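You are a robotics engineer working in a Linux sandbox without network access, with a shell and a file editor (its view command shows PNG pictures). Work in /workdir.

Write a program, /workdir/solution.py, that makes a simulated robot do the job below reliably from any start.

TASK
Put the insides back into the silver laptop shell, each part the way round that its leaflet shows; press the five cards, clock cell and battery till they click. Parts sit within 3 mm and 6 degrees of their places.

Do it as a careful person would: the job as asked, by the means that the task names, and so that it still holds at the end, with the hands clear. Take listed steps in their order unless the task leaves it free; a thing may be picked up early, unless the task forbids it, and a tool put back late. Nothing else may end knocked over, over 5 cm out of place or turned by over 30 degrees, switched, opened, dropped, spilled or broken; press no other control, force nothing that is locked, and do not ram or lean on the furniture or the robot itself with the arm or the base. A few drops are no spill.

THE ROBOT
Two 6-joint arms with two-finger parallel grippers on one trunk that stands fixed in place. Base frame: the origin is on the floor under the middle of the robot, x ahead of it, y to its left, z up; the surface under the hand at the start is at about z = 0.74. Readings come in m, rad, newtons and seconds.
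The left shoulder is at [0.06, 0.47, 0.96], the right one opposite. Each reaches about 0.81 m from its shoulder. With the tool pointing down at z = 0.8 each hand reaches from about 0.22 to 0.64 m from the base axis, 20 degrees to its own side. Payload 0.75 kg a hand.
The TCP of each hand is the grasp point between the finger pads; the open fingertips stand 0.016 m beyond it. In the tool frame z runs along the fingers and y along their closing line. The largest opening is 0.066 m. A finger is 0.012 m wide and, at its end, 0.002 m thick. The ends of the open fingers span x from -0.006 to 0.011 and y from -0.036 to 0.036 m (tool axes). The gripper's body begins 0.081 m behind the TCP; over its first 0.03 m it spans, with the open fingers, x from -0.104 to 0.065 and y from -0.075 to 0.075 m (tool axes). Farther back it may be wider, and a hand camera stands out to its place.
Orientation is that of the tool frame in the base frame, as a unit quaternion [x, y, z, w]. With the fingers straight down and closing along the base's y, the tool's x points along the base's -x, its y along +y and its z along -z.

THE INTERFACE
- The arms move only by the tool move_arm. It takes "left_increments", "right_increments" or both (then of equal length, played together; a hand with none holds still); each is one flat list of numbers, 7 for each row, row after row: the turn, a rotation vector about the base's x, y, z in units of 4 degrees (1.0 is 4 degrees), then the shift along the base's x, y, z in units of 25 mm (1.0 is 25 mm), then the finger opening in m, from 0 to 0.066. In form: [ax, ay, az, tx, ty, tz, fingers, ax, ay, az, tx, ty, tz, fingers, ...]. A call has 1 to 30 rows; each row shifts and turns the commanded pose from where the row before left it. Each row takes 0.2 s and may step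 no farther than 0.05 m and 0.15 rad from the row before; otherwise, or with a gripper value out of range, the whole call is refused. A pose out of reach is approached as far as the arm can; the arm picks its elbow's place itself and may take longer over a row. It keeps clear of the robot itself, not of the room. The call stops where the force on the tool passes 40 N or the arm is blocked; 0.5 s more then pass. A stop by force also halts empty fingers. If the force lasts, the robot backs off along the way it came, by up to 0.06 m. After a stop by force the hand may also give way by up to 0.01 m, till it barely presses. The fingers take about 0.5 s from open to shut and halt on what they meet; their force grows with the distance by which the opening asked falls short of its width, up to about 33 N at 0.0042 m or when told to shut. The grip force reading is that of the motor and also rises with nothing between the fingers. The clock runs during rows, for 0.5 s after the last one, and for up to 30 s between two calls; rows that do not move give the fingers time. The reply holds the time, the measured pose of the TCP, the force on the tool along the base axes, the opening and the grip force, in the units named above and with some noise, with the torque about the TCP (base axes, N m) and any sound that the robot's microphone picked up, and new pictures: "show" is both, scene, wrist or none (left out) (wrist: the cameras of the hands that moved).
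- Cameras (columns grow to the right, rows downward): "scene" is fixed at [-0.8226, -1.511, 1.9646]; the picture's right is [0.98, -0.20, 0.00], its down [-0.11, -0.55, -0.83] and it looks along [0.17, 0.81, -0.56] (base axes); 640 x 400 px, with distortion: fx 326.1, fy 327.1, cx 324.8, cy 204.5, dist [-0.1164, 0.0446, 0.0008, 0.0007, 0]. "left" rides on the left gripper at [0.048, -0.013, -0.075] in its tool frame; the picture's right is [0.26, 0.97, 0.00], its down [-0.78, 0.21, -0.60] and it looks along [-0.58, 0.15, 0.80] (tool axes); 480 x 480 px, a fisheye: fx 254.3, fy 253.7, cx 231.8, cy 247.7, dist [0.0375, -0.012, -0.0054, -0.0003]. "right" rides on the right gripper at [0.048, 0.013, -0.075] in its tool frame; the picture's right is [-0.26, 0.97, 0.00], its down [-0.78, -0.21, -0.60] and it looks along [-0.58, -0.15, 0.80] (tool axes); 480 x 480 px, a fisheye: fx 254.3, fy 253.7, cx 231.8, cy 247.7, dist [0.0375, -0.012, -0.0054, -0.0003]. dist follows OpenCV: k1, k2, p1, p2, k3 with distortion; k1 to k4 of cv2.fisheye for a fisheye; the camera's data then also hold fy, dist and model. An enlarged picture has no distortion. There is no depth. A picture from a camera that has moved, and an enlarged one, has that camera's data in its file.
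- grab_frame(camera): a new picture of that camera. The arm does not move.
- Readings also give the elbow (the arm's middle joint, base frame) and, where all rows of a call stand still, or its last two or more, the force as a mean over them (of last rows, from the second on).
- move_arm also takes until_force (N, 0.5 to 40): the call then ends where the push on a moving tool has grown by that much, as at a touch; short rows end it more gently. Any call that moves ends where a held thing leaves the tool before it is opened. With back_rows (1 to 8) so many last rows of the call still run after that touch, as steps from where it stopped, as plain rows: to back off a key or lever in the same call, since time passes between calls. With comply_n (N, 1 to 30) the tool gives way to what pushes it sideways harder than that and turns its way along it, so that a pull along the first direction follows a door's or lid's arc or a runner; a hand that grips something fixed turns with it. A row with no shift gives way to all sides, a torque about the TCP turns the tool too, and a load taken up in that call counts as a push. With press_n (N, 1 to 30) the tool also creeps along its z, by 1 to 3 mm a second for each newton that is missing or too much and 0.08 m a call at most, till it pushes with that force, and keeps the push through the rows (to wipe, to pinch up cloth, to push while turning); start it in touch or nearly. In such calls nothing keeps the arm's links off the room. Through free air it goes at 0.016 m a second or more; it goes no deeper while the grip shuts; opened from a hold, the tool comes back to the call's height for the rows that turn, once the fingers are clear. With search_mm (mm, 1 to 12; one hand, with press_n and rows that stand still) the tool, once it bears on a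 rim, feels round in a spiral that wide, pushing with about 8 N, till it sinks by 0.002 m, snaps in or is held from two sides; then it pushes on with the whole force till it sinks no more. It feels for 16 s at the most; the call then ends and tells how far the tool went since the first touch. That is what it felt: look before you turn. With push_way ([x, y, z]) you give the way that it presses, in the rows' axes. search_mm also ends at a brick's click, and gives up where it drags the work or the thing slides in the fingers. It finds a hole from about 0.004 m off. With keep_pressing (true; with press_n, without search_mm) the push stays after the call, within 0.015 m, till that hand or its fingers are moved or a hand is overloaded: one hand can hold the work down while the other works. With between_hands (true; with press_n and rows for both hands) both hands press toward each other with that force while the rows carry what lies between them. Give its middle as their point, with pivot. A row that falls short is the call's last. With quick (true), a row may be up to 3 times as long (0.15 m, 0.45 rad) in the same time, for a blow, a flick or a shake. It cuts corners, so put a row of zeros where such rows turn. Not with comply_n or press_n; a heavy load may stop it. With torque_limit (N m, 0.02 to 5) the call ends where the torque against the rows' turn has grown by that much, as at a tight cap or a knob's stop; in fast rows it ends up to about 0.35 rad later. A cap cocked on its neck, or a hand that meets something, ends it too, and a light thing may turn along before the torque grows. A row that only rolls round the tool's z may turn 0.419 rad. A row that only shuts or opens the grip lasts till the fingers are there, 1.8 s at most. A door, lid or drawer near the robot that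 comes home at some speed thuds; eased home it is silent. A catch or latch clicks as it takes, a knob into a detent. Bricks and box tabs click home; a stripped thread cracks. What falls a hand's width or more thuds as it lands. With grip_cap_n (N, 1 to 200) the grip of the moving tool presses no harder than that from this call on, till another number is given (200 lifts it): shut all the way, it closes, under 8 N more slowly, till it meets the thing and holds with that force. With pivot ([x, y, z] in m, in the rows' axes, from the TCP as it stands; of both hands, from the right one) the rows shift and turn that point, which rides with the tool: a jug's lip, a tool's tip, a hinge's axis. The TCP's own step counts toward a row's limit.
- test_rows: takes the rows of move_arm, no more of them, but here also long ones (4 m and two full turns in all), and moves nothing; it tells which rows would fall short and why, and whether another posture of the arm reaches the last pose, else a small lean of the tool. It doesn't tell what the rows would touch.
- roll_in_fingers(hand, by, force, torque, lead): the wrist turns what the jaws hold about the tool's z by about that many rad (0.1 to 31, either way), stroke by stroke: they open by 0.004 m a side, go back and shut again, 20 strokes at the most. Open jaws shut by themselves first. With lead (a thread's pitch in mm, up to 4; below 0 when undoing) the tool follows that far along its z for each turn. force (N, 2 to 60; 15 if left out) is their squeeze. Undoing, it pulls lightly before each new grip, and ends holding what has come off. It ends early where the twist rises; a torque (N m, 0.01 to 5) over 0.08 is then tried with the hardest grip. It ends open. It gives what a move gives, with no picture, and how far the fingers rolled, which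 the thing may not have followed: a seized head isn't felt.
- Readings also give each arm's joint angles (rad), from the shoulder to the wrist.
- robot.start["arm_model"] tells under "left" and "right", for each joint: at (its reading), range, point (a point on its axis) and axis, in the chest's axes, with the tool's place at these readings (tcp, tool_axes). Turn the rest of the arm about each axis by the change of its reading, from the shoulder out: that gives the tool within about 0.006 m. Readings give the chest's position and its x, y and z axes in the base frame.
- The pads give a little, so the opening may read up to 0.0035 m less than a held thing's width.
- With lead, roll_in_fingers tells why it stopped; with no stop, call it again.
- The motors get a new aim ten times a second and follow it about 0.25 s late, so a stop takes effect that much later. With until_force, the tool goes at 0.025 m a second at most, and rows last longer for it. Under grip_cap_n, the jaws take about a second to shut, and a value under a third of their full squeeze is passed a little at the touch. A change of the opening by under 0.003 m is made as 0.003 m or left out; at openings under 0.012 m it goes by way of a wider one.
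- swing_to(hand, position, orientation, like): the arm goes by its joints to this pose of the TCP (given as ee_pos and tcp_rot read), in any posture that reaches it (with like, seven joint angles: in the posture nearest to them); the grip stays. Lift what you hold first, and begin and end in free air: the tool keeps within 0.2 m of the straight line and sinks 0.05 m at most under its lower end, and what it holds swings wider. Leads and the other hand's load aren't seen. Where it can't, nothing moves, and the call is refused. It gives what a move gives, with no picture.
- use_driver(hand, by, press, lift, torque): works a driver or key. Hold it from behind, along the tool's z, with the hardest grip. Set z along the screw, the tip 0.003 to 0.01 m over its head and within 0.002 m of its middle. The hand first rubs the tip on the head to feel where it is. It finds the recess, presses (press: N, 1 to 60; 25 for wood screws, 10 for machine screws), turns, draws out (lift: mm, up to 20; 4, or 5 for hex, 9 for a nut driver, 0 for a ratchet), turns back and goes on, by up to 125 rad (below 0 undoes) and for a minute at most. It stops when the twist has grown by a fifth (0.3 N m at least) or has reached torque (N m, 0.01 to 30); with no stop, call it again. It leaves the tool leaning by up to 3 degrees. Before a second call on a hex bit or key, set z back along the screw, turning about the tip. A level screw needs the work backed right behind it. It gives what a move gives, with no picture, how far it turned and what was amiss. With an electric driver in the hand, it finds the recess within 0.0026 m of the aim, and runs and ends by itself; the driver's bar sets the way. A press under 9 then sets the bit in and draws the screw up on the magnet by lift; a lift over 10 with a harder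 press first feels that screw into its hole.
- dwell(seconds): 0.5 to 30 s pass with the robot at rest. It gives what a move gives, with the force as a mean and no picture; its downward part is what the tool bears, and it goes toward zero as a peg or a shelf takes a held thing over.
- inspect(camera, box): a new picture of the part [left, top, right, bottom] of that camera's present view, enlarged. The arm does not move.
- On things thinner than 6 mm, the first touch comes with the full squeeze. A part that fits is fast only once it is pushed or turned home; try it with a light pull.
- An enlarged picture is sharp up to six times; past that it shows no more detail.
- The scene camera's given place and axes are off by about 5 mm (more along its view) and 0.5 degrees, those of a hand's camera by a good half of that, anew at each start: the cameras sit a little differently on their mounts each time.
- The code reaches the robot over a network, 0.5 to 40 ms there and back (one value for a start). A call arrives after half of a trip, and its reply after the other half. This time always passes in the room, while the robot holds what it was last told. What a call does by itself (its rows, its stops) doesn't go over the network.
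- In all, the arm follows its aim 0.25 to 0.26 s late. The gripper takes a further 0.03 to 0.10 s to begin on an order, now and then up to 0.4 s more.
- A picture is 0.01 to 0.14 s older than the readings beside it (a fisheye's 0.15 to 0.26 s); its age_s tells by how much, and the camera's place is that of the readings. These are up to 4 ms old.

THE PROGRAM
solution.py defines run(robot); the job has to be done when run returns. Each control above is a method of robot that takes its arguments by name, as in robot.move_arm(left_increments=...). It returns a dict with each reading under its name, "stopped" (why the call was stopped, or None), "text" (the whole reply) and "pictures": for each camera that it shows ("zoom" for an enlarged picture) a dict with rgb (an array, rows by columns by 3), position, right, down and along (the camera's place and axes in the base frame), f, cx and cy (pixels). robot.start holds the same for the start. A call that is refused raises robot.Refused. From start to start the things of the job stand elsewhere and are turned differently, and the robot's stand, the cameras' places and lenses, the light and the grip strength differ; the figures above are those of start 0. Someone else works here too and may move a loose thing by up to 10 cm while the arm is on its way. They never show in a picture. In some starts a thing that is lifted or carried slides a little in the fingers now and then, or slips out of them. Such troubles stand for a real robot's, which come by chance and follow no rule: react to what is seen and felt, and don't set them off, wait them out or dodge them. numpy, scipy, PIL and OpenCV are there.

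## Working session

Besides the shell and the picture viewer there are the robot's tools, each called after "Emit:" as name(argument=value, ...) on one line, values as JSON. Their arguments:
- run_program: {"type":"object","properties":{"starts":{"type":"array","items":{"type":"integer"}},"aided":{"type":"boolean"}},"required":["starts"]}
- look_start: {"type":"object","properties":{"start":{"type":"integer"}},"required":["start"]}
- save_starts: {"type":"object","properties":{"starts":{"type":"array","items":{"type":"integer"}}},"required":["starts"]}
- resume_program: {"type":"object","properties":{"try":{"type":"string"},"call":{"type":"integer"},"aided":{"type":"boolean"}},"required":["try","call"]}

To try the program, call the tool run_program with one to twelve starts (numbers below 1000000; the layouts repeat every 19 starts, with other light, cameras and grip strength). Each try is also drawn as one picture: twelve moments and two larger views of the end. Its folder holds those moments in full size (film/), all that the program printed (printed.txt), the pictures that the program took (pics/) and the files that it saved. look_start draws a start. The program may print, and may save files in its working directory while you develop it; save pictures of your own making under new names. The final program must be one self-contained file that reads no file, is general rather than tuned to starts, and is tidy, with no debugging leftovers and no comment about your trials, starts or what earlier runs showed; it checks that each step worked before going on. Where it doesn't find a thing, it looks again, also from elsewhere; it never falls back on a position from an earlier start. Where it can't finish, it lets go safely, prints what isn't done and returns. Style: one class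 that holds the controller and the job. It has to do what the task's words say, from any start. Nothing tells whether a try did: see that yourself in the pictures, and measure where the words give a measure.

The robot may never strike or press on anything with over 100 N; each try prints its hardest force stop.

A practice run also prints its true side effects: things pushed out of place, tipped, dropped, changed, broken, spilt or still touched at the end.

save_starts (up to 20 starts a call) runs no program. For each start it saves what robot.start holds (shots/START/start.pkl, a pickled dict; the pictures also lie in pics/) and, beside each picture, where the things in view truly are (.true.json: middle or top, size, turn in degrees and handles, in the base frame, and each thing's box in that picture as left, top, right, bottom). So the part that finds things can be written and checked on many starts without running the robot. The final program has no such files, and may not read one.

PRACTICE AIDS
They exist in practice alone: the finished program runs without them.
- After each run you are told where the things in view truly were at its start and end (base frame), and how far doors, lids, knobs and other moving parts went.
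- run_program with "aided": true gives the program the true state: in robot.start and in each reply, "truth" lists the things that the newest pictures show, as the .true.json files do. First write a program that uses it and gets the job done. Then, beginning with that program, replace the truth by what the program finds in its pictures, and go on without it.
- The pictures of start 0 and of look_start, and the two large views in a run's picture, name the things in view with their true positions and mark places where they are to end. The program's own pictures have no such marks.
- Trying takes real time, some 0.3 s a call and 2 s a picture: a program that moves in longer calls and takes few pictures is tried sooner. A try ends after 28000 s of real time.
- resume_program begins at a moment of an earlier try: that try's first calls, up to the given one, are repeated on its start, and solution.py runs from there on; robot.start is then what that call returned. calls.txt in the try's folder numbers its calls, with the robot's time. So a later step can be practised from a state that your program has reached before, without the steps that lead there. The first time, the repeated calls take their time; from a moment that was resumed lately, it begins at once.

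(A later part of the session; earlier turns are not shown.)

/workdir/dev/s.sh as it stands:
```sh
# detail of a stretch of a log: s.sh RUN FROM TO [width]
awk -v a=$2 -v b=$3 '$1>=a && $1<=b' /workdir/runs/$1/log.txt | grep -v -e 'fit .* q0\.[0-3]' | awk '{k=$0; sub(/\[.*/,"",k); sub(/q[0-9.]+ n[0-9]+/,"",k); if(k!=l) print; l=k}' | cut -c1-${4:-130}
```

Emit:
run_program(starts=[209,210,211,213,214,215,218,219,220,222,223,227])

```text
start 209: the program ran to its end; ended at 3173 s after 1801 calls; force stops 1, the hardest at 40 N; side effects: lap speaker right is still touched; picture: runs/069_start209/film.png
truly, at the start (base frame, m): silver laptop shell middle [0.413, 0.029, 0.749], turned 96.0 degrees; blue main board middle [0.376, 0.353, 0.748], turned -89.0 degrees; black blower middle [0.321, 0.521, 0.745], turned -95.0 degrees; disk caddy middle [0.444, 0.5, 0.745], turned -87.0 degrees; slim disc drive middle [0.39, -0.257, 0.747], turned -90.0 degrees; card reader middle [0.283, -0.407, 0.744], turned 92.0 degrees; small port board middle [0.433, -0.375, 0.744], turned -38.0 degrees; yellow charging jack middle [0.287, -0.315, 0.747], turned -154.0 degrees; small speaker middle [0.588, 0.287, 0.746], turned -88.0 degrees; left lid hinge middle [0.673, 0.413, 0.766], turned -49.0 degrees; right lid hinge middle [0.666, 0.35, 0.766], turned 83.0 degrees; copper heat pipe middle [0.56, 0.419, 0.753], turned -86.0 degrees; dual core chip middle [0.657, -0.416, 0.755], turned 5.0 degrees; long battery block middle [0.629, 0.092, 0.749], turned -76.0 degrees; memory card middle [0.639, -0.221, 0.754], turned -85.0 degrees; memory card middle [0.645, -0.286, 0.754], turned 95.0 degrees
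truly, at the end (base frame, m): silver laptop shell middle [0.414, 0.032, 0.749], turned 95.0 degrees; blue main board middle [0.442, 0.012, 0.756], turned 95.0 degrees; black blower middle [0.394, -0.098, 0.749], turned 95.0 degrees; disk caddy middle [0.492, -0.105, 0.749], turned 95.0 degrees; slim disc drive middle [0.402, 0.153, 0.751], turned 95.0 degrees; card reader middle [0.498, 0.131, 0.748], turned 95.0 degrees; small port board middle [0.492, 0.203, 0.748], turned 95.0 degrees; yellow charging jack middle [0.51, 0.177, 0.751], turned 95.0 degrees; small speaker middle [0.308, 0.146, 0.75], turned 95.0 degrees; left lid hinge middle [0.673, 0.413, 0.766], turned -49.0 degrees; small speaker middle [0.329, -0.097, 0.755], turned -84.0 degrees; right lid hinge middle [0.666, 0.35, 0.766], turned 83.0 degrees; copper heat pipe middle [0.392, -0.082, 0.752], turned 95.0 degrees; dual core chip middle [0.387, -0.029, 0.753], turned 95.0 degrees; long battery block middle [0.32, 0.024, 0.753], turned 95.0 degrees; memory card middle [0.39, 0.057, 0.754], turned 95.0 degrees
WATCHDOG
t=3173 NOT DONE: [('speaker', 'it would not go into its place'), ('hinge', 'its turn did not come'), ('hinge', 'its turn did not come')]

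start 210: the program ran to its end; ended at 2476 s after 1310 calls; force stops 0; side effects: none; picture: runs/069_start210/film.png
truly, at the start (base frame, m): silver laptop shell middle [0.458, 0.088, 0.749], turned -91.0 degrees; blue main board middle [0.364, 0.393, 0.748], turned -89.0 degrees; black blower middle [0.284, 0.584, 0.745], turned -66.0 degrees; disk caddy middle [0.399, 0.586, 0.745], turned -6.0 degrees; slim disc drive middle [0.333, -0.215, 0.747], turned -113.0 degrees; card reader middle [0.367, -0.371, 0.744], turned 65.0 degrees; small port board middle [0.279, 0.043, 0.744], turned -32.0 degrees; yellow charging jack middle [0.483, -0.424, 0.747], turned 19.0 degrees; small speaker middle [0.713, 0.453, 0.746], turned -111.0 degrees; left lid hinge middle [0.637, 0.234, 0.766], turned -125.0 degrees; small speaker middle [0.73, -0.309, 0.746], turned 174.0 degrees; right lid hinge middle [0.777, 0.435, 0.766], turned -67.0 degrees; copper heat pipe middle [0.683, 0.33, 0.743], turned 18.0 degrees; dual core chip middle [0.568, -0.368, 0.755], turned 1.0 degrees; long battery block middle [0.65, 0.07, 0.749], turned -93.0 degrees; memory card middle [0.564, -0.172, 0.754], turned -89.0 degrees
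truly, at the end (base frame, m): silver laptop shell middle [0.46, 0.091, 0.749], turned -92.0 degrees; blue main board middle [0.436, 0.114, 0.756], turned -92.0 degrees; black blower middle [0.496, 0.218, 0.749], turned -92.0 degrees; disk caddy middle [0.398, 0.235, 0.749], turned -92.0 degrees; slim disc drive middle [0.458, -0.03, 0.751], turned -92.0 degrees; card reader middle [0.366, 0.001, 0.748], turned -92.0 degrees; small port board middle [0.363, -0.071, 0.748], turned -92.0 degrees; yellow charging jack middle [0.348, -0.043, 0.751], turned -92.0 degrees; small speaker middle [0.56, 0.21, 0.75], turned -92.0 degrees; left lid hinge middle [0.562, 0.248, 0.776], turned -92.0 degrees; small speaker middle [0.552, -0.034, 0.75], turned 88.0 degrees; right lid hinge middle [0.551, -0.073, 0.776], turned -92.0 degrees; copper heat pipe middle [0.496, 0.201, 0.752], turned -92.0 degrees; long battery block middle [0.555, 0.088, 0.753], turned -92.0 degrees; memory card middle [0.481, 0.063, 0.754], turned -92.0 degrees; memory card middle [0.394, 0.065, 0.754], turned -92.0 degrees
t=2476 NOT DONE: []

start 211: the program ran to its end; ended at 2696 s after 1449 calls; force stops 0; side effects: none; picture: runs/069_start211/film.png
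truly, at the start (base frame, m): silver laptop shell middle [0.376, -0.015, 0.749], turned 88.0 degrees; blue main board middle [0.374, 0.28, 0.748], turned -85.0 degrees; black blower middle [0.281, 0.459, 0.745], turned 2.0 degrees; disk caddy middle [0.378, 0.445, 0.745], turned 168.0 degrees; slim disc drive middle [0.313, -0.322, 0.747], turned 19.0 degrees; card reader middle [0.355, -0.456, 0.744], turned 45.0 degrees; small port board middle [0.713, -0.354, 0.744], turned 32.0 degrees; yellow charging jack middle [0.421, -0.291, 0.747], turned 164.0 degrees; small speaker middle [0.716, 0.337, 0.746], turned -43.0 degrees; left lid hinge middle [0.568, 0.166, 0.766], turned 79.0 degrees; small speaker middle [0.728, -0.267, 0.746], turned 179.0 degrees; right lid hinge middle [0.631, 0.091, 0.766], turned 82.0 degrees; copper heat pipe middle [0.55, 0.312, 0.753], turned -95.0 degrees; dual core chip middle [0.585, -0.461, 0.755], turned 1.0 degrees; long battery block middle [0.613, -0.072, 0.749], turned 119.0 degrees; memory card middle [0.583, -0.265, 0.754], turned -89.0 degrees
truly, at the end (base frame, m): silver laptop shell middle [0.376, -0.013, 0.749], turned 88.0 degrees; blue main board middle [0.401, -0.036, 0.756], turned 88.0 degrees; black blower middle [0.341, -0.141, 0.749], turned 88.0 degrees; disk caddy middle [0.437, -0.159, 0.749], turned 88.0 degrees; slim disc drive middle [0.378, 0.108, 0.751], turned 88.0 degrees; card reader middle [0.471, 0.075, 0.748], turned 88.0 degrees; yellow charging jack middle [0.488, 0.119, 0.751], turned 88.0 degrees; small speaker middle [0.284, 0.111, 0.75], turned -92.0 degrees; left lid hinge middle [0.276, -0.172, 0.776], turned 88.0 degrees; small speaker middle [0.277, -0.133, 0.75], turned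 88.0 degrees; right lid hinge middle [0.286, 0.15, 0.776], turned 88.0 degrees; copper heat pipe middle [0.34, -0.124, 0.752], turned 88.0 degrees; dual core chip middle [0.343, -0.07, 0.753], turned 88.0 degrees; long battery block middle [0.281, -0.01, 0.753], turned 88.0 degrees; memory card middle [0.443, 0.012, 0.754], turned 88.0 degrees; memory card middle [0.356, 0.015, 0.754], turned 88.0 degrees
t=2696 NOT DONE: []

start 213: the program ran to its end; ended at 2401 s after 1261 calls; force stops 1, the hardest at 48 N; side effects: none; picture: runs/069_start213/film.png
truly, at the start (base frame, m): silver laptop shell middle [0.372, 0.053, 0.749], turned -86.0 degrees; blue main board middle [0.327, 0.34, 0.748], turned -88.0 degrees; black blower middle [0.228, 0.514, 0.745], turned 88.0 degrees; disk caddy middle [0.333, 0.489, 0.745], turned -39.0 degrees; slim disc drive middle [0.292, -0.242, 0.747], turned 158.0 degrees; card reader middle [0.296, -0.39, 0.744], turned -55.0 degrees; small port board middle [0.214, -0.365, 0.744], turned 109.0 degrees; yellow charging jack middle [0.497, -0.449, 0.747], turned -163.0 degrees; small speaker middle [0.587, 0.279, 0.746], turned -63.0 degrees; left lid hinge middle [0.501, 0.562, 0.766], turned -170.0 degrees; small speaker middle [0.664, -0.336, 0.746], turned -178.0 degrees; right lid hinge middle [0.577, 0.181, 0.766], turned 161.0 degrees; copper heat pipe middle [0.631, 0.397, 0.746], turned 12.0 degrees; dual core chip middle [0.547, -0.38, 0.755], turned 1.0 degrees; long battery block middle [0.579, 0.022, 0.749], turned 104.0 degrees; memory card middle [0.542, -0.184, 0.754], turned -89.0 degrees
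truly, at the end (base frame, m): silver laptop shell middle [0.372, 0.057, 0.749], turned -87.0 degrees; blue main board middle [0.346, 0.078, 0.756], turned -87.0 degrees; black blower middle [0.397, 0.186, 0.749], turned -86.0 degrees; disk caddy middle [0.298, 0.196, 0.749], turned -87.0 degrees; slim disc drive middle [0.38, -0.064, 0.751], turned -87.0 degrees; card reader middle [0.285, -0.04, 0.748], turned -87.0 degrees; small port board middle [0.289, -0.112, 0.748], turned -87.0 degrees; yellow charging jack middle [0.271, -0.085, 0.751], turned -87.0 degrees; small speaker middle [0.461, 0.184, 0.75], turned -87.0 degrees; left lid hinge middle [0.46, 0.223, 0.776], turned -88.0 degrees; small speaker middle [0.474, -0.06, 0.75], turned 93.0 degrees; right lid hinge middle [0.477, -0.098, 0.776], turned -87.0 degrees; copper heat pipe middle [0.398, 0.17, 0.752], turned -87.0 degrees; long battery block middle [0.467, 0.062, 0.753], turned -87.0 degrees; radio card middle [0.327, 0.118, 0.754], turned -87.0 degrees; modem card middle [0.281, 0.116, 0.754], turned -87.0 degrees
t=2401 NOT DONE: []

start 214: the program ran to its end; ended at 2248 s after 1202 calls; force stops 3, the hardest at 50 N; side effects: none; picture: runs/069_start214/film.png
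truly, at the start (base frame, m): silver laptop shell middle [0.421, -0.001, 0.749], turned -92.0 degrees; blue main board middle [0.39, 0.292, 0.748], turned -84.0 degrees; black blower middle [0.3, 0.489, 0.745], turned -53.0 degrees; disk caddy middle [0.425, 0.437, 0.745], turned -86.0 degrees; slim disc drive middle [0.322, -0.332, 0.747], turned 70.0 degrees; card reader middle [0.339, -0.49, 0.744], turned 92.0 degrees; small port board middle [0.251, -0.189, 0.744], turned -172.0 degrees; small speaker middle [0.696, 0.371, 0.746], turned 19.0 degrees; left lid hinge middle [0.643, 0.273, 0.766], turned -96.0 degrees; small speaker middle [0.635, -0.166, 0.746], turned -45.0 degrees; right lid hinge middle [0.616, 0.174, 0.766], turned 48.0 degrees; copper heat pipe middle [0.589, 0.433, 0.743], turned 124.0 degrees; dual core chip middle [0.564, -0.45, 0.755], turned 3.0 degrees; long battery block middle [0.597, -0.02, 0.749], turned -86.0 degrees; memory card middle [0.552, -0.255, 0.754], turned -87.0 degrees; memory card middle [0.556, -0.32, 0.754], turned 93.0 degrees
truly, at the end (base frame, m): silver laptop shell middle [0.422, 0.001, 0.749], turned -92.0 degrees; blue main board middle [0.398, 0.024, 0.756], turned -92.0 degrees; black blower middle [0.459, 0.127, 0.749], turned -92.0 degrees; disk caddy middle [0.362, 0.146, 0.749], turned -92.0 degrees; slim disc drive middle [0.419, -0.121, 0.751], turned -93.0 degrees; card reader middle [0.327, -0.088, 0.748], turned -92.0 degrees; small port board middle [0.324, -0.16, 0.748], turned -92.0 degrees; yellow charging jack middle [0.309, -0.132, 0.751], turned -92.0 degrees; small speaker middle [0.523, 0.119, 0.75], turned -92.0 degrees; left lid hinge middle [0.525, 0.157, 0.776], turned -92.0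 degrees; small speaker middle [0.513, -0.125, 0.75], turned -92.0 degrees; right lid hinge middle [0.512, -0.164, 0.776], turned -92.0 degrees; copper heat pipe middle [0.459, 0.11, 0.752], turned -92.0 degrees; dual core chip middle [0.456, 0.056, 0.753], turned -92.0 degrees; long battery block middle [0.517, -0.003, 0.753], turned -92.0 degrees; memory card middle [0.443, -0.028, 0.754], turned -92.0 degrees
t=2248 NOT DONE: []

start 215: the program ran to its end; ended at 2272 s after 1228 calls; force stops 0; side effects: none; picture: runs/069_start215/film.png
truly, at the start (base frame, m): silver laptop shell middle [0.435, -0.055, 0.749], turned -88.0 degrees; blue main board middle [0.378, 0.244, 0.748], turned -84.0 degrees; black blower middle [0.295, 0.384, 0.745], turned -96.0 degrees; disk caddy middle [0.417, 0.42, 0.745], turned -55.0 degrees; slim disc drive middle [0.352, -0.334, 0.747], turned -97.0 degrees; card reader middle [0.399, -0.53, 0.744], turned 95.0 degrees; small port board middle [0.267, -0.096, 0.744], turned 33.0 degrees; yellow charging jack middle [0.332, -0.455, 0.747], turned 85.0 degrees; small speaker middle [0.631, -0.225, 0.746], turned 64.0 degrees; left lid hinge middle [0.605, 0.128, 0.766], turned -43.0 degrees; small speaker middle [0.69, -0.283, 0.746], turned 161.0 degrees; right lid hinge middle [0.692, 0.284, 0.766], turned -176.0 degrees; copper heat pipe middle [0.619, 0.212, 0.746], turned 3.0 degrees; dual core chip middle [0.604, -0.487, 0.755], turned 8.0 degrees; long battery block middle [0.635, -0.044, 0.749], turned -94.0 degrees; memory card middle [0.575, -0.294, 0.754], turned -82.0 degrees
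truly, at the end (base frame, m): silver laptop shell middle [0.436, -0.055, 0.749], turned -89.0 degrees; blue main board middle [0.41, -0.033, 0.756], turned -89.0 degrees; black blower middle [0.465, 0.073, 0.749], turned -89.0 degrees; disk caddy middle [0.368, 0.087, 0.749], turned -89.0 degrees; slim disc drive middle [0.439, -0.176, 0.751], turned -89.0 degrees; card reader middle [0.345, -0.148, 0.748], turned -89.0 degrees; small port board middle [0.346, -0.22, 0.748], turned -89.0 degrees; yellow charging jack middle [0.329, -0.193, 0.751], turned -89.0 degrees; left lid hinge middle [0.529, 0.108, 0.776], turned -89.0 degrees; small speaker middle [0.533, -0.176, 0.75], turned 91.0 degrees; right lid hinge middle [0.534, -0.214, 0.776], turned -88.0 degrees; copper heat pipe middle [0.465, 0.057, 0.752], turned -89.0 degrees; dual core chip middle [0.467, 0.003, 0.753], turned -89.0 degrees; long battery block middle [0.531, -0.054, 0.753], turned -89.0 degrees; memory card middle [0.37, -0.083, 0.754], turned -89.0 degrees; memory card middle [0.458, -0.082, 0.754], turned -89.0 degrees
t=2272 NOT DONE: []

start 218: the program ran to its end; ended at 2896 s after 1526 calls; force stops 0; side effects: none; picture: runs/069_start218/film.png
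truly, at the start (base frame, m): silver laptop shell middle [0.421, 0.04, 0.749], turned -89.0 degrees; blue main board middle [0.354, 0.369, 0.748], turned -95.0 degrees; black blower middle [0.329, 0.545, 0.745], turned -86.0 degrees; disk caddy middle [0.444, 0.527, 0.745], turned 101.0 degrees; slim disc drive middle [0.316, -0.251, 0.747], turned 165.0 degrees; card reader middle [0.396, -0.404, 0.744], turned -58.0 degrees; small port board middle [0.292, -0.381, 0.744], turned -64.0 degrees; yellow charging jack middle [0.268, -0.084, 0.747], turned -32.0 degrees; small speaker middle [0.712, 0.35, 0.746], turned 12.0 degrees; small speaker middle [0.605, -0.086, 0.746], turned -115.0 degrees; right lid hinge middle [0.694, 0.422, 0.766], turned 77.0 degrees; copper heat pipe middle [0.586, 0.324, 0.751], turned -59.0 degrees; dual core chip middle [0.657, -0.421, 0.755], turned -6.0 degrees; long battery block middle [0.628, 0.073, 0.749], turned -88.0 degrees; memory card middle [0.677, -0.226, 0.754], turned -96.0 degrees; memory card middle [0.67, -0.291, 0.754], turned 84.0 degrees
truly, at the end (base frame, m): silver laptop shell middle [0.42, 0.06, 0.749], turned -92.0 degrees; blue main board middle [0.396, 0.083, 0.756], turned -92.0 degrees; black blower middle [0.457, 0.186, 0.749], turned -92.0 degrees; disk caddy middle [0.36, 0.205, 0.749], turned -92.0 degrees; slim disc drive middle [0.417, -0.062, 0.751], turned -92.0 degrees; card reader middle [0.324, -0.029, 0.748], turned -92.0 degrees; small port board middle [0.321, -0.101, 0.748], turned -92.0 degrees; yellow charging jack middle [0.306, -0.073, 0.751], turned -92.0 degrees; small speaker middle [0.521, 0.177, 0.75], turned 88.0 degrees; small speaker middle [0.511, -0.066, 0.75],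 turned -93.0 degrees; right lid hinge middle [0.51, -0.106, 0.776], turned -92.0 degrees; copper heat pipe middle [0.456, 0.169, 0.752], turned -92.0 degrees; dual core chip middle [0.454, 0.115, 0.753], turned -92.0 degrees; long battery block middle [0.515, 0.056, 0.753], turned -92.0 degrees; memory card middle [0.353, 0.035, 0.754], turned -93.0 degrees; memory card middle [0.441, 0.031, 0.754], turned -92.0 degrees
t=2896 NOT DONE: []

start 219: the program ran to its end; ended at 2347 s after 1293 calls; force stops 0; side effects: none; picture: runs/069_start219/film.png
truly, at the start (base frame, m): silver laptop shell middle [0.323, 0.045, 0.749], turned -95.0 degrees; blue main board middle [0.254, 0.346, 0.748], turned -86.0 degrees; black blower middle [0.209, 0.503, 0.745], turned 177.0 degrees; disk caddy middle [0.327, 0.493, 0.745], turned -87.0 degrees; slim disc drive middle [0.248, -0.274, 0.747], turned -86.0 degrees; card reader middle [0.274, -0.461, 0.744], turned 43.0 degrees; small port board middle [0.255, -0.379, 0.744], turned 66.0 degrees; yellow charging jack middle [0.205, -0.433, 0.747], turned -80.0 degrees; small speaker middle [0.568, 0.222, 0.746], turned -153.0 degrees; left lid hinge middle [0.531, 0.556, 0.766], turned -1.0 degrees; small speaker middle [0.692, -0.332, 0.746], turned -95.0 degrees; right lid hinge middle [0.551, 0.454, 0.766], turned -70.0 degrees; copper heat pipe middle [0.641, 0.343, 0.743], turned -164.0 degrees; dual core chip middle [0.486, -0.405, 0.755], turned 5.0 degrees; long battery block middle [0.548, 0.079, 0.749], turned -79.0 degrees; memory card middle [0.467, -0.21, 0.754], turned -85.0 degrees
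truly, at the end (base frame, m): silver laptop shell middle [0.324, 0.046, 0.749], turned -95.0 degrees; blue main board middle [0.301, 0.07, 0.756], turned -95.0 degrees; black blower middle [0.367, 0.17, 0.749], turned -95.0 degrees; disk caddy middle [0.27, 0.194, 0.749], turned -95.0 degrees; slim disc drive middle [0.315, -0.075, 0.751], turned -95.0 degrees; card reader middle [0.225, -0.038, 0.748], turned -95.0 degrees; small port board middle [0.218, -0.11, 0.748], turned -95.0 degrees; yellow charging jack middle [0.205, -0.081, 0.751], turned -95.0 degrees; small speaker middle [0.43, 0.159, 0.75], turned -95.0 degrees; small speaker middle [0.409, -0.084, 0.75], turned -95.0 degrees; right lid hinge middle [0.405, -0.123, 0.776], turned -96.0 degrees; copper heat pipe middle [0.364, 0.154, 0.752], turned -94.0 degrees; dual core chip middle [0.361, 0.1, 0.753], turned -95.0 degrees; long battery block middle [0.419, 0.038, 0.753], turned -95.0 degrees; memory card middle [0.344, 0.017, 0.754], turned -95.0 degrees; memory card middle [0.256, 0.024, 0.754], turned -95.0 degrees
t=2347 NOT DONE: []

start 220: the program ran to its end; ended at 2535 s after 1474 calls; force stops 0; side effects: none; picture: runs/069_start220/film.png
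truly, at the start (base frame, m): silver laptop shell middle [0.391, 0.138, 0.749], turned -87.0 degrees; blue main board middle [0.328, 0.422, 0.748], turned -89.0 degrees; black blower middle [0.241, 0.663, 0.745], turned -10.0 degrees; disk caddy middle [0.4, 0.599, 0.745], turned -116.0 degrees; slim disc drive middle [0.295, -0.172, 0.747], turned -94.0 degrees; card reader middle [0.238, -0.305, 0.744], turned -136.0 degrees; small port board middle [0.718, -0.253, 0.744], turned 114.0 degrees; yellow charging jack middle [0.313, -0.294, 0.747], turned -86.0 degrees; small speaker middle [0.564, 0.3, 0.746], turned -161.0 degrees; left lid hinge middle [0.67, 0.336, 0.766], turned 143.0 degrees; small speaker middle [0.607, -0.025, 0.746], turned -139.0 degrees; right lid hinge middle [0.661, 0.447, 0.766], turned -6.0 degrees; copper heat pipe middle [0.532, 0.53, 0.753], turned -89.0 degrees; dual core chip middle [0.533, -0.335, 0.755], turned 2.0 degrees; long battery block middle [0.572, 0.129, 0.749], turned -91.0 degrees; memory card middle [0.525, -0.139, 0.754], turned -88.0 degrees
truly, at the end (base frame, m): silver laptop shell middle [0.391, 0.14, 0.749], turned -88.0 degrees; blue main board middle [0.365, 0.161, 0.756], turned -88.0 degrees; black blower middle [0.418, 0.269, 0.749], turned -88.0 degrees; disk caddy middle [0.319, 0.28, 0.749], turned -88.0 degrees; slim disc drive middle [0.398, 0.019, 0.751], turned -88.0 degrees; card reader middle [0.303, 0.044, 0.748], turned -88.0 degrees; small port board middle [0.306, -0.028, 0.748], turned -88.0 degrees; small speaker middle [0.482, 0.265, 0.75], turned -88.0 degrees; left lid hinge middle [0.48, 0.304, 0.776], turned -87.0 degrees; small speaker middle [0.492, 0.021, 0.75], turned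 -88.0 degrees; right lid hinge middle [0.494, -0.017, 0.776], turned -88.0 degrees; copper heat pipe middle [0.418, 0.252, 0.752], turned -87.0 degrees; dual core chip middle [0.421, 0.198, 0.753], turned -88.0 degrees; long battery block middle [0.486, 0.144, 0.753], turned -88.0 degrees; memory card middle [0.414, 0.113, 0.754], turned -88.0 degrees; memory card middle [0.326, 0.11, 0.754], turned -88.0 degrees
t=2535 NOT DONE: []

start 222: the program ran to its end; ended at 2157 s after 1207 calls; force stops 0; side effects: none; picture: runs/069_start222/film.png
truly, at the start (base frame, m): silver laptop shell middle [0.365, 0.094, 0.749], turned -93.0 degrees; blue main board middle [0.365, 0.398, 0.748], turned -88.0 degrees; black blower middle [0.231, 0.606, 0.745], turned -101.0 degrees; disk caddy middle [0.369, 0.551, 0.745], turned -86.0 degrees; slim disc drive middle [0.289, -0.22, 0.747], turned -109.0 degrees; card reader middle [0.255, -0.388, 0.744], turned -39.0 degrees; small port board middle [0.342, -0.373, 0.744], turned -101.0 degrees; small speaker middle [0.539, 0.168, 0.746], turned 3.0 degrees; left lid hinge middle [0.724, 0.393, 0.766], turned -167.0 degrees; small speaker middle [0.539, -0.073, 0.746], turned -25.0 degrees; right lid hinge middle [0.576, 0.264, 0.766], turned 90.0 degrees; copper heat pipe middle [0.524, 0.461, 0.753], turned -87.0 degrees; dual core chip middle [0.525, -0.386, 0.755], turned -3.0 degrees; long battery block middle [0.614, 0.081, 0.749], turned -95.0 degrees; memory card middle [0.534, -0.19, 0.754], turned -93.0 degrees; memory card middle [0.531, -0.255, 0.754], turned 87.0 degrees
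truly, at the end (base frame, m): silver laptop shell middle [0.366, 0.094, 0.749], turned -94.0 degrees; blue main board middle [0.343, 0.117, 0.756], turned -94.0 degrees; black blower middle [0.406, 0.219, 0.749], turned -93.0 degrees; disk caddy middle [0.31, 0.24, 0.749], turned -94.0 degrees; slim disc drive middle [0.36, -0.027, 0.751], turned -94.0 degrees; card reader middle [0.269, 0.008, 0.748], turned -94.0 degrees; small port board middle [0.264, -0.064, 0.748], turned -94.0 degrees; small speaker middle [0.47, 0.209, 0.75], turned 86.0 degrees; left lid hinge middle [0.473, 0.248, 0.776], turned -94.0 degrees; small speaker middle [0.454, -0.035, 0.75], turned -94.0 degrees; right lid hinge middle [0.452, -0.073, 0.776], turned -94.0 degrees; copper heat pipe middle [0.406, 0.202, 0.752], turned -94.0 degrees; dual core chip middle [0.402, 0.148, 0.753], turned -94.0 degrees; long battery block middle [0.461, 0.087, 0.753], turned -94.0 degrees; memory card middle [0.387, 0.065, 0.754], turned -94.0 degrees; memory card middle [0.299, 0.071, 0.754], turned -94.0 degrees
t=2157 NOT DONE: []

start 223: the program ran to its end; ended at 2297 s after 1212 calls; force stops 0; side effects: none; picture: runs/069_start223/film.png
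truly, at the start (base frame, m): silver laptop shell middle [0.432, -0.032, 0.749], turned -90.0 degrees; blue main board middle [0.322, 0.279, 0.748], turned -89.0 degrees; black blower middle [0.233, 0.424, 0.745], turned 159.0 degrees; disk caddy middle [0.351, 0.476, 0.745], turned 139.0 degrees; slim disc drive middle [0.321, -0.359, 0.747], turned -88.0 degrees; card reader middle [0.288, -0.474, 0.744], turned -90.0 degrees; small port board middle [0.22, -0.419, 0.744], turned 177.0 degrees; yellow charging jack middle [0.446, -0.522, 0.747], turned 15.0 degrees; left lid hinge middle [0.617, 0.198, 0.766], turned 89.0 degrees; small speaker middle [0.61, -0.274, 0.746], turned -174.0 degrees; right lid hinge middle [0.609, 0.399, 0.766], turned -106.0 degrees; copper heat pipe middle [0.576, 0.288, 0.751], turned 169.0 degrees; dual core chip middle [0.531, -0.458, 0.755], turned 0.0 degrees; long battery block middle [0.609, -0.012, 0.749], turned 81.0 degrees; memory card middle [0.531, -0.262, 0.754], turned -90.0 degrees; memory card middle [0.531, -0.327, 0.754], turned 90.0 degrees
truly, at the end (base frame, m): silver laptop shell middle [0.433, -0.03, 0.749], turned -91.0 degrees; blue main board middle [0.408, -0.007, 0.756], turned -91.0 degrees; black blower middle [0.467, 0.098, 0.749], turned -91.0 degrees; disk caddy middle [0.369, 0.114, 0.749], turned -91.0 degrees; slim disc drive middle [0.434, -0.151, 0.751], turned -91.0 degrees; card reader middle [0.34, -0.121, 0.748], turned -91.0 degrees; small port board middle [0.339, -0.192, 0.748], turned -91.0 degrees; yellow charging jack middle [0.323, -0.165, 0.751], turned -91.0 degrees; left lid hinge middle [0.532, 0.129, 0.776], turned -91.0 degrees; small speaker middle [0.527, -0.153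, 0.75], turned 89.0 degrees; right lid hinge middle [0.527, -0.191, 0.776], turned -91.0 degrees; copper heat pipe middle [0.468, 0.081, 0.752], turned -91.0 degrees; dual core chip middle [0.466, 0.027, 0.753], turned -91.0 degrees; long battery block middle [0.528, -0.031, 0.753], turned -91.0 degrees; memory card middle [0.455, -0.057, 0.754], turned -91.0 degrees; memory card middle [0.367, -0.056, 0.754], turned -91.0 degrees
t=2298 NOT DONE: []

start 227: the program ran to its end; ended at 2367 s after 1264 calls; force stops 1, the hardest at 40 N; side effects: none; picture: runs/069_start227/film.png
truly, at the start (base frame, m): silver laptop shell middle [0.437, -0.008, 0.749], turned -89.0 degrees; blue main board middle [0.41, 0.281, 0.748], turned -86.0 degrees; black blower middle [0.341, 0.518, 0.745], turned 134.0 degrees; disk caddy middle [0.439, 0.417, 0.745], turned -80.0 degrees; slim disc drive middle [0.342, -0.308, 0.747], turned -80.0 degrees; card reader middle [0.307, -0.44, 0.744], turned -84.0 degrees; small port board middle [0.411, -0.436, 0.744], turned -38.0 degrees; yellow charging jack middle [0.362, -0.505, 0.747], turned 8.0 degrees; small speaker middle [0.649, 0.149, 0.746], turned -56.0 degrees; left lid hinge middle [0.602, 0.208, 0.766], turned -180.0 degrees; small speaker middle [0.695, -0.305, 0.746], turned 38.0 degrees; right lid hinge middle [0.759, 0.328, 0.766], turned 139.0 degrees; copper heat pipe middle [0.644, 0.371, 0.747], turned 119.0 degrees; dual core chip middle [0.607, -0.451, 0.755], turned 8.0 degrees; long battery block middle [0.639, -0.086, 0.749], turned -71.0 degrees; memory card middle [0.581, -0.257, 0.754], turned -82.0 degrees
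truly, at the end (base frame, m): silver laptop shell middle [0.436, -0.006, 0.749], turned -90.0 degrees; blue main board middle [0.411, 0.016, 0.756], turned -90.0 degrees; black blower middle [0.468, 0.121, 0.749], turned -89.0 degrees; disk caddy middle [0.37, 0.137, 0.749], turned -90.0 degrees; slim disc drive middle [0.438, -0.127, 0.751], turned -90.0 degrees; card reader middle [0.344, -0.098, 0.748], turned -90.0 degrees; small port board middle [0.344, -0.17, 0.748], turned -90.0 degrees; yellow charging jack middle [0.328, -0.143, 0.751], turned -90.0 degrees; small speaker middle [0.533, 0.115, 0.75], turned -90.0 degrees; left lid hinge middle [0.533, 0.154, 0.776], turned -90.0 degrees; small speaker middle [0.532, -0.128, 0.75], turned 90.0 degrees; right lid hinge middle [0.532, -0.168, 0.776], turned -90.0 degrees; copper heat pipe middle [0.468, 0.105, 0.752], turned -90.0 degrees; dual core chip middle [0.468, 0.051, 0.753], turned -90.0 degrees; long battery block middle [0.531, -0.007, 0.753], turned -90.0 degrees; memory card middle [0.37, -0.034, 0.754], turned -90.0 degrees
t=2367 NOT DONE: []
```

```bash
cd /workdir; for d in runs/069_*; do echo == $d; grep -e SETBACK -e STOPPED -e 'inspect.*False' -e dislodging $d/log.txt | grep -v "inspect drive False" | sed 's/(the readings.*//;s/; the commanded.*//;s/stopped in //' | cut -c1-130; done; grep STATE runs/069_start209/log.txt | awk '{print $1,$3,$4}' | tr '\n' ';' | cut -c1-3000
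```

```text
== runs/069_start209
490    STOPPED row 1 (right hand): the held thing left the tool
501    STOPPED row 5 (left hand): the force on the tool passed its limit at 40 N 
502   SETBACK in press it did not click
635    STOPPED row 4 (right hand): the held thing left the tool
768    STOPPED row 4 (left hand): the held thing left the tool
1257    inspect speaker False [0.6 0.6 3.3 | -7.1 1.4 179.6][0.5 -1.7 3.8 | -5.8 12.0 179.4]
1361   SETBACK in register the shell is not where it was
1361   SETBACK in inspect the shell is not where it was
1400    inspect speaker False [-0.3 4.5 1.0 | -1.7 6.0 179.7][0.3 -1.8 4.0 | -4.5 12.2 179.0]
1589    inspect speaker False [0.6 -0.9 2.3 | -6.5 -4.6 -1.2][0.6 -0.9 2.3 | -6.5 -4.6 -1.2]
1726    inspect speaker False [0.7 -0.4 1.7 | -6.0 -4.0 -1.2][0.7 -0.3 1.6 | -5.6 -4.5 -1.1]
== runs/069_start210
== runs/069_start211
300    inspect pipe False [0.4 0.6 1.1 | 0.8 -4.4 0.2][0.4 0.6 1.0 | 1.0 -4.4 0.2]
368    STOPPED row 14 (right hand): the held thing left the tool
368   SETBACK in insert it slipped out of the fingers
375    inspect memory False [-3.6 -2.6 -0.0 | -0.2 -2.2 0.1][-3.3 2.1 0.1 | 0.0 -0.0 0.0]
465    STOPPED row 8 (right hand): the held thing left the tool
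465   SETBACK in insert it slipped out of the fingers
530    STOPPED row 3 (right hand): the held thing left the tool
778    STOPPED row 4 (left hand): the held thing left the tool
1092    inspect speaker False [0.5 2.3 4.5 | 6.2 -1.2 -0.5][0.5 2.3 4.5 | 6.2 -1.2 -0.5]
== runs/069_start213
121   SETBACK in pick it has moved
639    STOPPED row 4 (right hand): the held thing left the tool
782    STOPPED row 8 (right hand): the force on the tool passed its limit at 48 N 
== runs/069_start214
576    STOPPED row 4 (right hand): the held thing left the tool
716    STOPPED row 7 (right hand): the force on the tool passed its limit at 47 N 
717    STOPPED row 9 (right hand): the force on the tool passed its limit at 45 N 
733    STOPPED row 6 (right hand): the force on the tool passed its limit at 50 N 
== runs/069_start215
== runs/069_start218
159    inspect jack False [0.4 -0.1 2.3 | -7.6 -0.5 1.1][0.3 0.4 2.5 | -5.7 -0.3 1.1]
175   SETBACK in lower the arm would meet the robot
175   SETBACK in insert the arm would meet the robot
197    inspect jack False [0.4 -3.5 3.9 | -5.2 -0.4 -0.5][-0.1 0.0 -0.3 | 2.0 1.3 -1.0]
748    STOPPED row 4 (right hand): the held thing left the tool
== runs/069_start219
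261    inspect pipe False [0.3 -0.0 1.8 | -2.0 -4.2 0.2][0.3 0.0 1.7 | -1.8 -4.2 0.2]
270    STOPPED row 5 (left hand): the held thing left the tool
275    inspect pipe False [4.0 0.6 2.3 | -0.3 -4.7 -1.7][4.0 0.6 2.3 | -0.3 -4.7 -1.7]
434    STOPPED row 13 (right hand): the held thing left the tool
434   SETBACK in put_down it slipped out of the fingers
528    STOPPED row 16 (right hand): the held thing left the tool
528   SETBACK in insert it slipped out of the fingers
536    inspect radio False [0.8 -4.3 1.8 | -5.3 0.6 0.4][0.8 -4.3 1.8 | -5.3 0.6 0.4]
599    inspect storage False [-3.4 -0.3 2.0 | 0.2 6.8 1.5][-3.4 -0.3 2.0 | 0.2 6.8 1.5]
607    STOPPED row 5 (left hand): the held thing left the tool
614    inspect storage False [-3.3 -0.5 1.7 | 0.4 7.0 1.2][-3.3 -0.5 1.6 | 0.3 6.7 1.2]
== runs/069_start220
227    STOPPED row 3 (left hand): the held thing left the tool
325    inspect pipe False [-1.0 0.4 2.7 | -1.3 -4.6 0.1][-1.0 0.4 2.7 | -1.3 -4.6 0.1]
1201    inspect speaker False [-0.5 -3.7 3.0 | -7.0 0.8 0.1][-0.5 -3.8 2.9 | -7.3 0.8 0.0]
== runs/069_start222
== runs/069_start223
710   SETBACK in shove the fingers met something beside it
== runs/069_start227
533    STOPPED row 4 (left hand): the force on the tool passed its limit at 40 N 
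534   SETBACK in press it did not click
82 blower t=178;121 jack t=279;156 jack t=332;192 board t=398;228 chip t=451;266 pipe t=512;294 pipe t=555;329 memory t=617;352 memory t=662;389 memory t=730;416 memory t=785;456 cell t=850;511 modem t=962;550 radio t=1022;584 storage t=1080;610 storage t=1125;642 port t=1182;671 port t=1232;708 reader t=1298;737 reader t=1352;810 caddy t=1466;817 caddy t=1495;825 caddy t=1517;838 upright caddy;874 upright caddy;908 drive t=1656;916 drive t=1672;929 upright drive;958 upright drive;1061 drive t=1891;1070 drive t=1906;1079 drive t=1921;1088 speaker t=1938;1134 speaker t=2020;1171 battery t=2087;1183 battery t=2110;1300 speaker t=2348;1443 speaker t=2622;1632 speaker t=2943;1726 speaker t=3079;1801 end t=3173;
```

```bash
cd /workdir && bash dev/s.sh 069_start209 1088 1801 170 | grep -v " fit ?" | awk '!/ hop /' | cut -c1-150 | head -170
```

```text
1088      fit drive q1.00 n433 [-1.0 -0.4 -0.7 | 0.2 -0.2 -0.4] z-740.7
1088    inspect drive True [-1.1 -0.4 -0.5 | 0.2 0.1 -0.4][-1.0 -0.4 0.0 | 0.0 0.0 -0.4]
1088 STATE speaker t=1938 cpu=113
1091   at [627.9 -97.0 -1.0 | 2.9 -2.1 114.0]
1091    route speaker c1.5 right w24 tip[-0.  -0.6  6.5] lean30 
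1091  > pick speaker
1094      fit speaker q0.99 n450 [-0.5 1.0 0.2 | -0.3 0.1 -0.0] z-0.9
1097    lower h -2.2 miss [ 1.6  0.7  2.2 -1.5] bear 3.4/5.6
1098    lower h -1.1 miss [ 1.   0.   1.1 -0.3] bear 2.2/5.6
1099    pinch gap 23.1 F 24.6
1101      fit speaker q1.00 n291 [0.3 -1.0 1.1 | 0.3 -0.3 -0.1] z16.8
1101    route speaker c0.7 right w24 tip[-0.3  0.2  5.9] lean31 
1101  > insert right
1104      fit speaker q0.89 n238 [0.0 0.3 0.3 | -0.2 0.2 0.0] z29.4
1111    lower h 4.5 miss [-0.1 -0.1 -4.5 -0.3] bear 5.3/5.2
1116    lower h 4.5 miss [-0.5  0.2 -4.5 -0.3] bear 5.7/5.2
1127    lower h 0.3 miss [ 0.2  0.4 -0.3  0.3] bear 6.7/5.2
1132      fit speaker q0.91 n127 [0.5 -0.1 1.4 | 1.1 -0.7 -0.2] z-738.6
1134      fit speaker q0.86 n298 [0.5 0.2 0.7 | 3.3 -0.9 -0.9] z-739.3
1134    inspect speaker True [-0.5 -0.2 0.7 | 1.4 4.9 179.1][-0.5 -0.2 -0.0 | -0.0 -0.0 179.1]
1134 STATE speaker t=2020 cpu=114
1136   at [597.3 288.9 0.1 | -0.3 -0.3 -88.0]
1136    route speaker c0.7 left w24 tip[0.  0.3 5. ] lean-12 
1136  > pick speaker
1138      fit speaker q0.95 n542 [-0.6 0.6 -1.2 | 0.4 0.7 -0.1] z-1.1
1141    lower h -0.0 miss [ 0.1 -0.4  0.  -6.2] bear 3.2/5.6
1142    pinch gap 22.9 F 24.7
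1144      fit speaker q0.93 n367 [-0.0 -0.0 0.4 | 0.2 -0.3 -0.1] z15.9
1144    route speaker c0.3 left w24 tip[0.1 0.3 5.4] lean-12 
1144  > insert left
1149      fit speaker q0.95 n375 [-0.4 -0.5 -0.3 | -0.3 -0.0 0.1] z31.4
1163    lower h -0.6 miss [ 0.4 -0.3  0.6  3.7] bear 6.1/5.6
1168      fit speaker q1.00 n144 [0.3 -0.4 0.1 | -2.4 0.4 -0.2] z-739.9
1171      fit speaker q0.96 n330 [0.4 -0.0 -0.1 | 0.7 -0.0 0.1] z-740.1
1171    inspect speaker True [0.4 -0.2 -0.1 | -0.6 0.0 -0.2][0.4 -0.0 0.0 | -0.0 -0.0 0.1]
1171 STATE battery t=2087 cpu=115
1173   at [639.4 93.8 -0.2 | -0.3 -0.4 -75.2]
1173    route battery c5.5 left w44 tip[-89.5  -0.   11.5] lean24 RELAY [579.4 183.8 -0.2 | -0.3 -0.4 -75.2] TOW
1173  > pick battery
1175      fit battery q0.97 n302 [-0.8 -0.2 -0.1 | 0.1 0.1 0.0] z-0.3
1178    lower h -0.5 miss [-0.   0.6  0.5  1.6] bear 2.7/5.5
1179    pinch gap 43.7 F 25.0
1183 STATE battery t=2110 cpu=118
1185   at [577.1 179.8 -0.1 | -0.8 -1.0 -75.8]
1185    route battery c1.0 left w44 tip[ 0.1 -0.  10. ] lean6 
1185  > pick battery
1187      fit battery q0.97 n232 [-0.6 0.4 0.2 | -0.2 0.2 0.2] z0.1
1191    lower h -0.4 miss [ 0.1 -0.4  0.4  2.2] bear 2.1/5.3
1192    pinch gap 43.7 F 25.5
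1194      fit battery q0.89 n224 [-0.0 0.2 -0.3 | -0.9 0.0 0.2] z12.9
1194    route battery c0.5 left w44 tip[-0.6 -0.4 10.2] lean6 
1194  > insert left
1197      fit battery q0.92 n232 [-0.3 -0.2 -0.2 | 0.0 0.5 -0.0] z29.8
1210    lower h 9.0 miss [-0.4  0.5 -9.  -2.1] bear 3.2/2.5
1219      fit battery q0.91 n211 [0.5 1.1 5.0 | 0.8 -3.7 0.4] z-735.0
1219    inspect battery True [1.0 1.3 8.0 | 1.6 -4.8 0.3][1.0 1.3 0.0 | 0.0 0.0 0.3]
1224    TEXT heard: snap
1225    press battery True
1225  > review
1227      fit jack q0.97 n130 [0.4 -0.0 0.3 | 0.2 0.5 0.5] z-739.7
1230      fit jack q0.91 n306 [0.7 0.3 -0.3 | 1.3 -0.6 0.5] z-740.3
1230    inspect jack True [0.6 0.3 -0.3 | 1.1 -0.5 0.5][0.6 0.3 0.0 | -0.0 0.0 0.5]
1233      fit pipe q0.69 n403 [1.0 -0.9 -2.9 | 0.8 -1.4 0.8] z-742.9
1235      fit pipe q0.64 n833 [0.8 -0.7 -1.8 | 1.3 -1.4 1.1] z-741.8
1235    inspect pipe True [0.8 -0.7 -2.0 | 1.4 -1.5 1.0][0.9 -0.5 0.0 | 0.0 -0.0 1.0]
1239      fit port q0.98 n297 [0.3 0.3 -0.2 | 0.9 0.7 0.1] z-740.2
1241      fit port q0.92 n691 [0.3 0.4 0.3 | 0.2 0.8 0.1] z-739.7
1241    inspect port True [0.3 0.4 0.4 | 0.2 0.6 0.1][0.3 0.4 0.0 | 0.0 -0.0 0.1]
1243      fit reader q0.99 n437 [0.1 0.4 -0.1 | -0.6 0.1 -0.2] z-740.1
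1245      fit reader q0.99 n1124 [0.0 0.3 0.0 | -0.1 0.2 -0.2] z-740.0
1245    inspect reader True [0.0 0.3 -0.0 | -0.4 0.1 -0.2][0.0 0.3 -0.0 | 0.0 0.0 -0.2]
1248      fit caddy q0.71 n79 [-0.3 0.9 -0.4 | -0.7 -0.0 -0.1] z-740.4
1248    inspect caddy True [-0.4 0.8 -0.2 | -1.0 -0.1 -0.2][-0.3 0.9 0.0 | 0.0 0.0 -0.1]
1251      fit drive q1.00 n425 [-1.0 -0.5 -0.2 | -0.0 0.2 -0.4] z-740.2
1251    inspect drive True [-1.0 -0.5 -0.3 | -0.0 0.2 -0.4][-1.0 -0.5 0.0 | -0.0 0.0 -0.4]
1254      fit speaker q0.90 n122 [0.5 -0.2 1.3 | 1.0 -0.1 0.1] z-738.7
1257      fit speaker q0.74 n260 [-0.5 1.7 3.8 | 7.6 3.7 -0.1] z-736.2
1257    inspect speaker False [0.6 0.6 3.3 | -7.1 1.4 179.6][0.5 -1.7 3.8 | -5.8 12.0 179.4]
1261      fit speaker q0.91 n134 [0.3 0.0 0.7 | -0.7 0.5 -0.1] z-739.3
1263      fit speaker q0.92 n310 [0.1 0.4 0.4 | 3.0 1.4 0.1] z-739.6
1263    inspect speaker True [0.0 0.3 0.6 | 2.1 2.0 0.1][0.0 0.3 -0.0 | -0.0 -0.0 0.1]
1263  > sweep
1300  > spots hinge
1300  > spots speaker
1300 STATE speaker t=2348 cpu=130
1302   at [339.7 -96.5 3.7 | 8.5 -2.9 -84.8]
1302    route speaker c1.0 right w24 tip[ 0.  -0.1  4.5] lean-6 
1302  > pick speaker
1307      fit speaker q0.47 n162 [0.1 0.0 -0.2 | -0.7 1.4 1.8] z3.4
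1315    lower h 6.9 miss [ 0.2  0.1 -6.9 -7.8] bear 6.4/5.4
1318    lower h 3.8 miss [ 1.   1.2 -3.8  0.1] bear 11.3/5.4
1319    pinch gap 23.2 F 24.7
1321      fit speaker q0.57 n241 [-1.0 -3.2 1.5 | 3.2 -0.6 -2.0] z16.1
1321    route speaker c0.4 right w24 tip[1.  3.7 7.1] lean-9 
1321  > insert right
1323      fit speaker q0.51 n217 [-0.1 1.0 0.4 | -3.2 0.1 -0.1] z29.3
1340    lower h 4.7 miss [ 0.5  0.7 -4.7  0.6] bear 5.4/4.7
1354    lower h 0.1 miss [ 0.2 -0.  -0.1  2.4] bear 5.3/4.7
1359      fit speaker q0.98 n118 [0.5 -0.6 0.8 | 0.3 -0.7 0.4] z-739.2
1361   SETBACK in register the shell is not where it was
1361   SETBACK in inspect the shell is not where it was
1361 LETGO RuntimeError: the shell is not where it was
1361  > follow_shell
1365      fit speaker q0.98 n118 [0.4 -0.4 0.6 | 0.9 -0.2 0.5] z-739.4
1367      fit speaker q0.81 n287 [-0.7 0.3 1.3 | 5.4 4.7 -1.3] z-738.7
1367    inspect speaker True [0.6 4.4 1.2 | -6.6 6.2 178.9][0.7 -0.3 0.0 | 0.0 0.0 178.7]
1367  > review
1371      fit jack q0.95 n122 [-0.1 0.4 1.0 | 0.4 0.1 -0.0] z-739.0
1373      fit jack q0.90 n297 [0.0 0.4 0.3 | 0.2 -0.4 -0.0] z-739.7
1373    inspect jack True [0.0 0.4 0.3 | 0.2 -0.4 -0.0][0.0 0.4 0.0 | -0.0 0.0 -0.0]
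1376      fit pipe q0.68 n396 [1.1 -0.8 -2.8 | 1.0 -1.1 0.7] z-742.8
1378      fit pipe q0.67 n863 [0.9 -0.6 -2.0 | 1.3 -1.4 1.0] z-742.0
1378    inspect pipe True [1.0 -0.5 -2.2 | 1.3 -1.5 1.0][0.9 -0.6 0.0 | -0.0 -0.0 1.0]
1382      fit port q0.98 n297 [0.0 0.6 0.7 | 0.7 0.7 0.1] z-739.3
1384      fit port q0.91 n680 [0.0 0.5 0.3 | 0.1 0.5 0.0] z-739.7
1384    inspect port True [0.0 0.5 0.3 | 0.2 0.3 0.1][0.0 0.5 0.0 | -0.0 -0.0 0.1]
1386      fit reader q1.00 n441 [-0.1 0.4 -0.2 | -0.4 0.2 -0.2] z-740.2
1388      fit reader q1.00 n1111 [-0.1 0.3 0.0 | -0.3 0.3 -0.2] z-740.0
1388    inspect reader True [-0.1 0.3 0.0 | -0.4 0.2 -0.2][-0.1 0.3 0.0 | 0.0 0.0 -0.2]
1391      fit caddy q1.00 n108 [-0.2 0.9 0.1 | -0.9 -0.5 -0.2] z-739.9
1391    inspect caddy True [-0.2 0.9 0.0 | -0.8 -0.5 -0.1][-0.2 0.9 0.0 | -0.0 0.0 -0.2]
1394      fit drive q1.00 n429 [-1.0 -0.5 -0.3 | 0.0 0.2 -0.4] z-740.3
1394    inspect drive True [-1.0 -0.5 -0.3 | 0.0 0.2 -0.4][-1.0 -0.5 0.0 | 0.0 -0.0 -0.4]
1397      fit speaker q0.89 n125 [0.6 -0.2 1.0 | 1.2 0.1 -0.1] z-739.0
1400      fit speaker q0.69 n254 [-0.4 1.7 3.9 | 7.5 3.5 -0.2] z-736.1
1400    inspect speaker False [-0.3 4.5 1.0 | -1.7 6.0 179.7][0.3 -1.8 4.0 | -4.5 12.2 179.0]
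1404      fit speaker q0.90 n132 [0.2 0.1 0.7 | -0.6 0.5 -0.1] z-739.3
1406      fit speaker q0.85 n300 [-0.3 0.5 0.9 | 2.6 3.2 0.2] z-739.1
1406    inspect speaker True [-0.3 0.5 0.9 | 2.4 3.4 0.1][-0.3 0.5 0.0 | -0.0 -0.0 0.1]
1406  > sweep
1443  > spots hinge
1443  > spots speaker
1443 STATE speaker t=2622 cpu=144
1445   at [339.9 -96.7 3.5 | 8.0 -3.7 -84.9]
1445    route speaker c2.0 right w24 tip[-0.  -0.1  4.5] lean6 
1445  > pick speaker
1449      fit speaker q0.76 n308 [1.1 -0.0 -0.2 | -0.7 -0.6 1.4] z3.2
1466    lower h -1.0 miss [1.2 1.  1.  5.2] bear 4.2/4.7
1467    pinch gap 22.9 F 25.2
1469      fit speaker q0.62 n207 [-0.1 -0.5 2.2 | -5.7 1.7 -0.7] z23.0
1469    route speaker c0.6 right w24 tip[-0.6 -1.5  3.7] lean0 
1469  > insert right
1472      fit speaker q0.85 n311 [-0.3 -0.2 -0.3 | -0.9 0.2 -0.1] z31.1
1480    lower h 6.1 miss [-0.1 -0.1 -6.1  2.4] bear 7.3/5.5
1489    lower h 5.5 miss [ 0.4 -0.2 -5.5 -1.5] bear 6.4/5.5
1499    lower h 5.9 miss [-0.   0.1 -5.9  0.4] bear 6.3/5.5
1504    lower h 5.8 miss [ 0.7 -0.  -5.8 -1.7] bear 6.1/5.5
1508    lower h 5.6 miss [-0.  -0.4 -5.6 -3.7] bear 5.6/5.5
1518    lower h 5.4 miss [ 1.  -0.  -5.4  0.6] bear 6.3/5.5
1524    lower h 5.1 miss [ 0.6 -0.1 -5.1 -1.4] bear 7.1/5.5
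1534    lower h 5.5 miss [ 0.   0.1 -5.5 -1.5] bear 7.0/5.5
1537    lower h 5.2 miss [ 1.3 -0.2 -5.2  0.4] bear 7.3/5.5
1549    lower h 0.6 miss [ 0.2  0.  -0.6  2.5] bear 6.3/5.5
1554      fit speaker q0.97 n119 [-0.4 0.1 0.2 | -1.5 0.4 0.5] z-739.8
1556      fit speaker q0.81 n272 [-0.4 -0.2 0.6 | -4.3 0.6 -0.4] z-739.4
1556    inspect speaker True [-0.4 -0.2 0.7 | -4.2 0.7 -0.2][-0.4 -0.2 -0.0 | -0.0 -0.0 -0.4]
1556  > review
1560      fit jack q0.95 n125 [-0.1 0.6 0.9 | 0.3 -0.1 -0.1] z-739.1
1562      fit jack q0.90 n293 [-0.1 0.5 0.3 | 0.2 -0.2 -0.2] z-739.7
1562    inspect jack True [-0.1 0.6 0.3 | 0.6 -0.5 -0.0][-0.1 0.5 0.0 | -0.0 0.0 -0.2]
1565      fit pipe q0.69 n407 [1.2 -0.9 -3.1 | 1.0 -0.4 0.8] z-743.1
1567      fit pipe q0.66 n860 [0.9 -0.6 -2.1 | 1.2 -1.4 1.0] z-742.1
1567    inspect pipe True [1.1 -0.6 -2.3 | 1.2 -1.4 1.0][0.9 -0.6 -0.0 | -0.0 0.0 1.0]
1571      fit port q0.98 n330 [-0.1 0.4 0.7 | 0.7 0.7 -0.1] z-739.3
1573      fit port q0.92 n730 [-0.1 0.3 0.4 | 0.0 0.4 -0.1] z-739.6
1573    inspect port True [-0.1 0.3 0.3 | 0.1 0.5 -0.1][-0.1 0.3 0.0 | 0.0 -0.0 -0.1]
1575      fit reader q1.00 n438 [-0.0 0.3 -0.7 | -0.4 0.3 -0.3] z-740.7
1577      fit reader q0.99 n1113 [0.0 0.2 -0.1 | -0.2 0.5 -0.2] z-740.1
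1577    inspect reader True [0.0 0.2 -0.1 | -0.3 0.5 -0.2][0.0 0.2 0.0 | 0.0 0.0 -0.2]
1580      fit caddy q0.80 n87 [-0.3 0.9 -0.0 | -0.5 -0.3 -0.2] z-740.0
```

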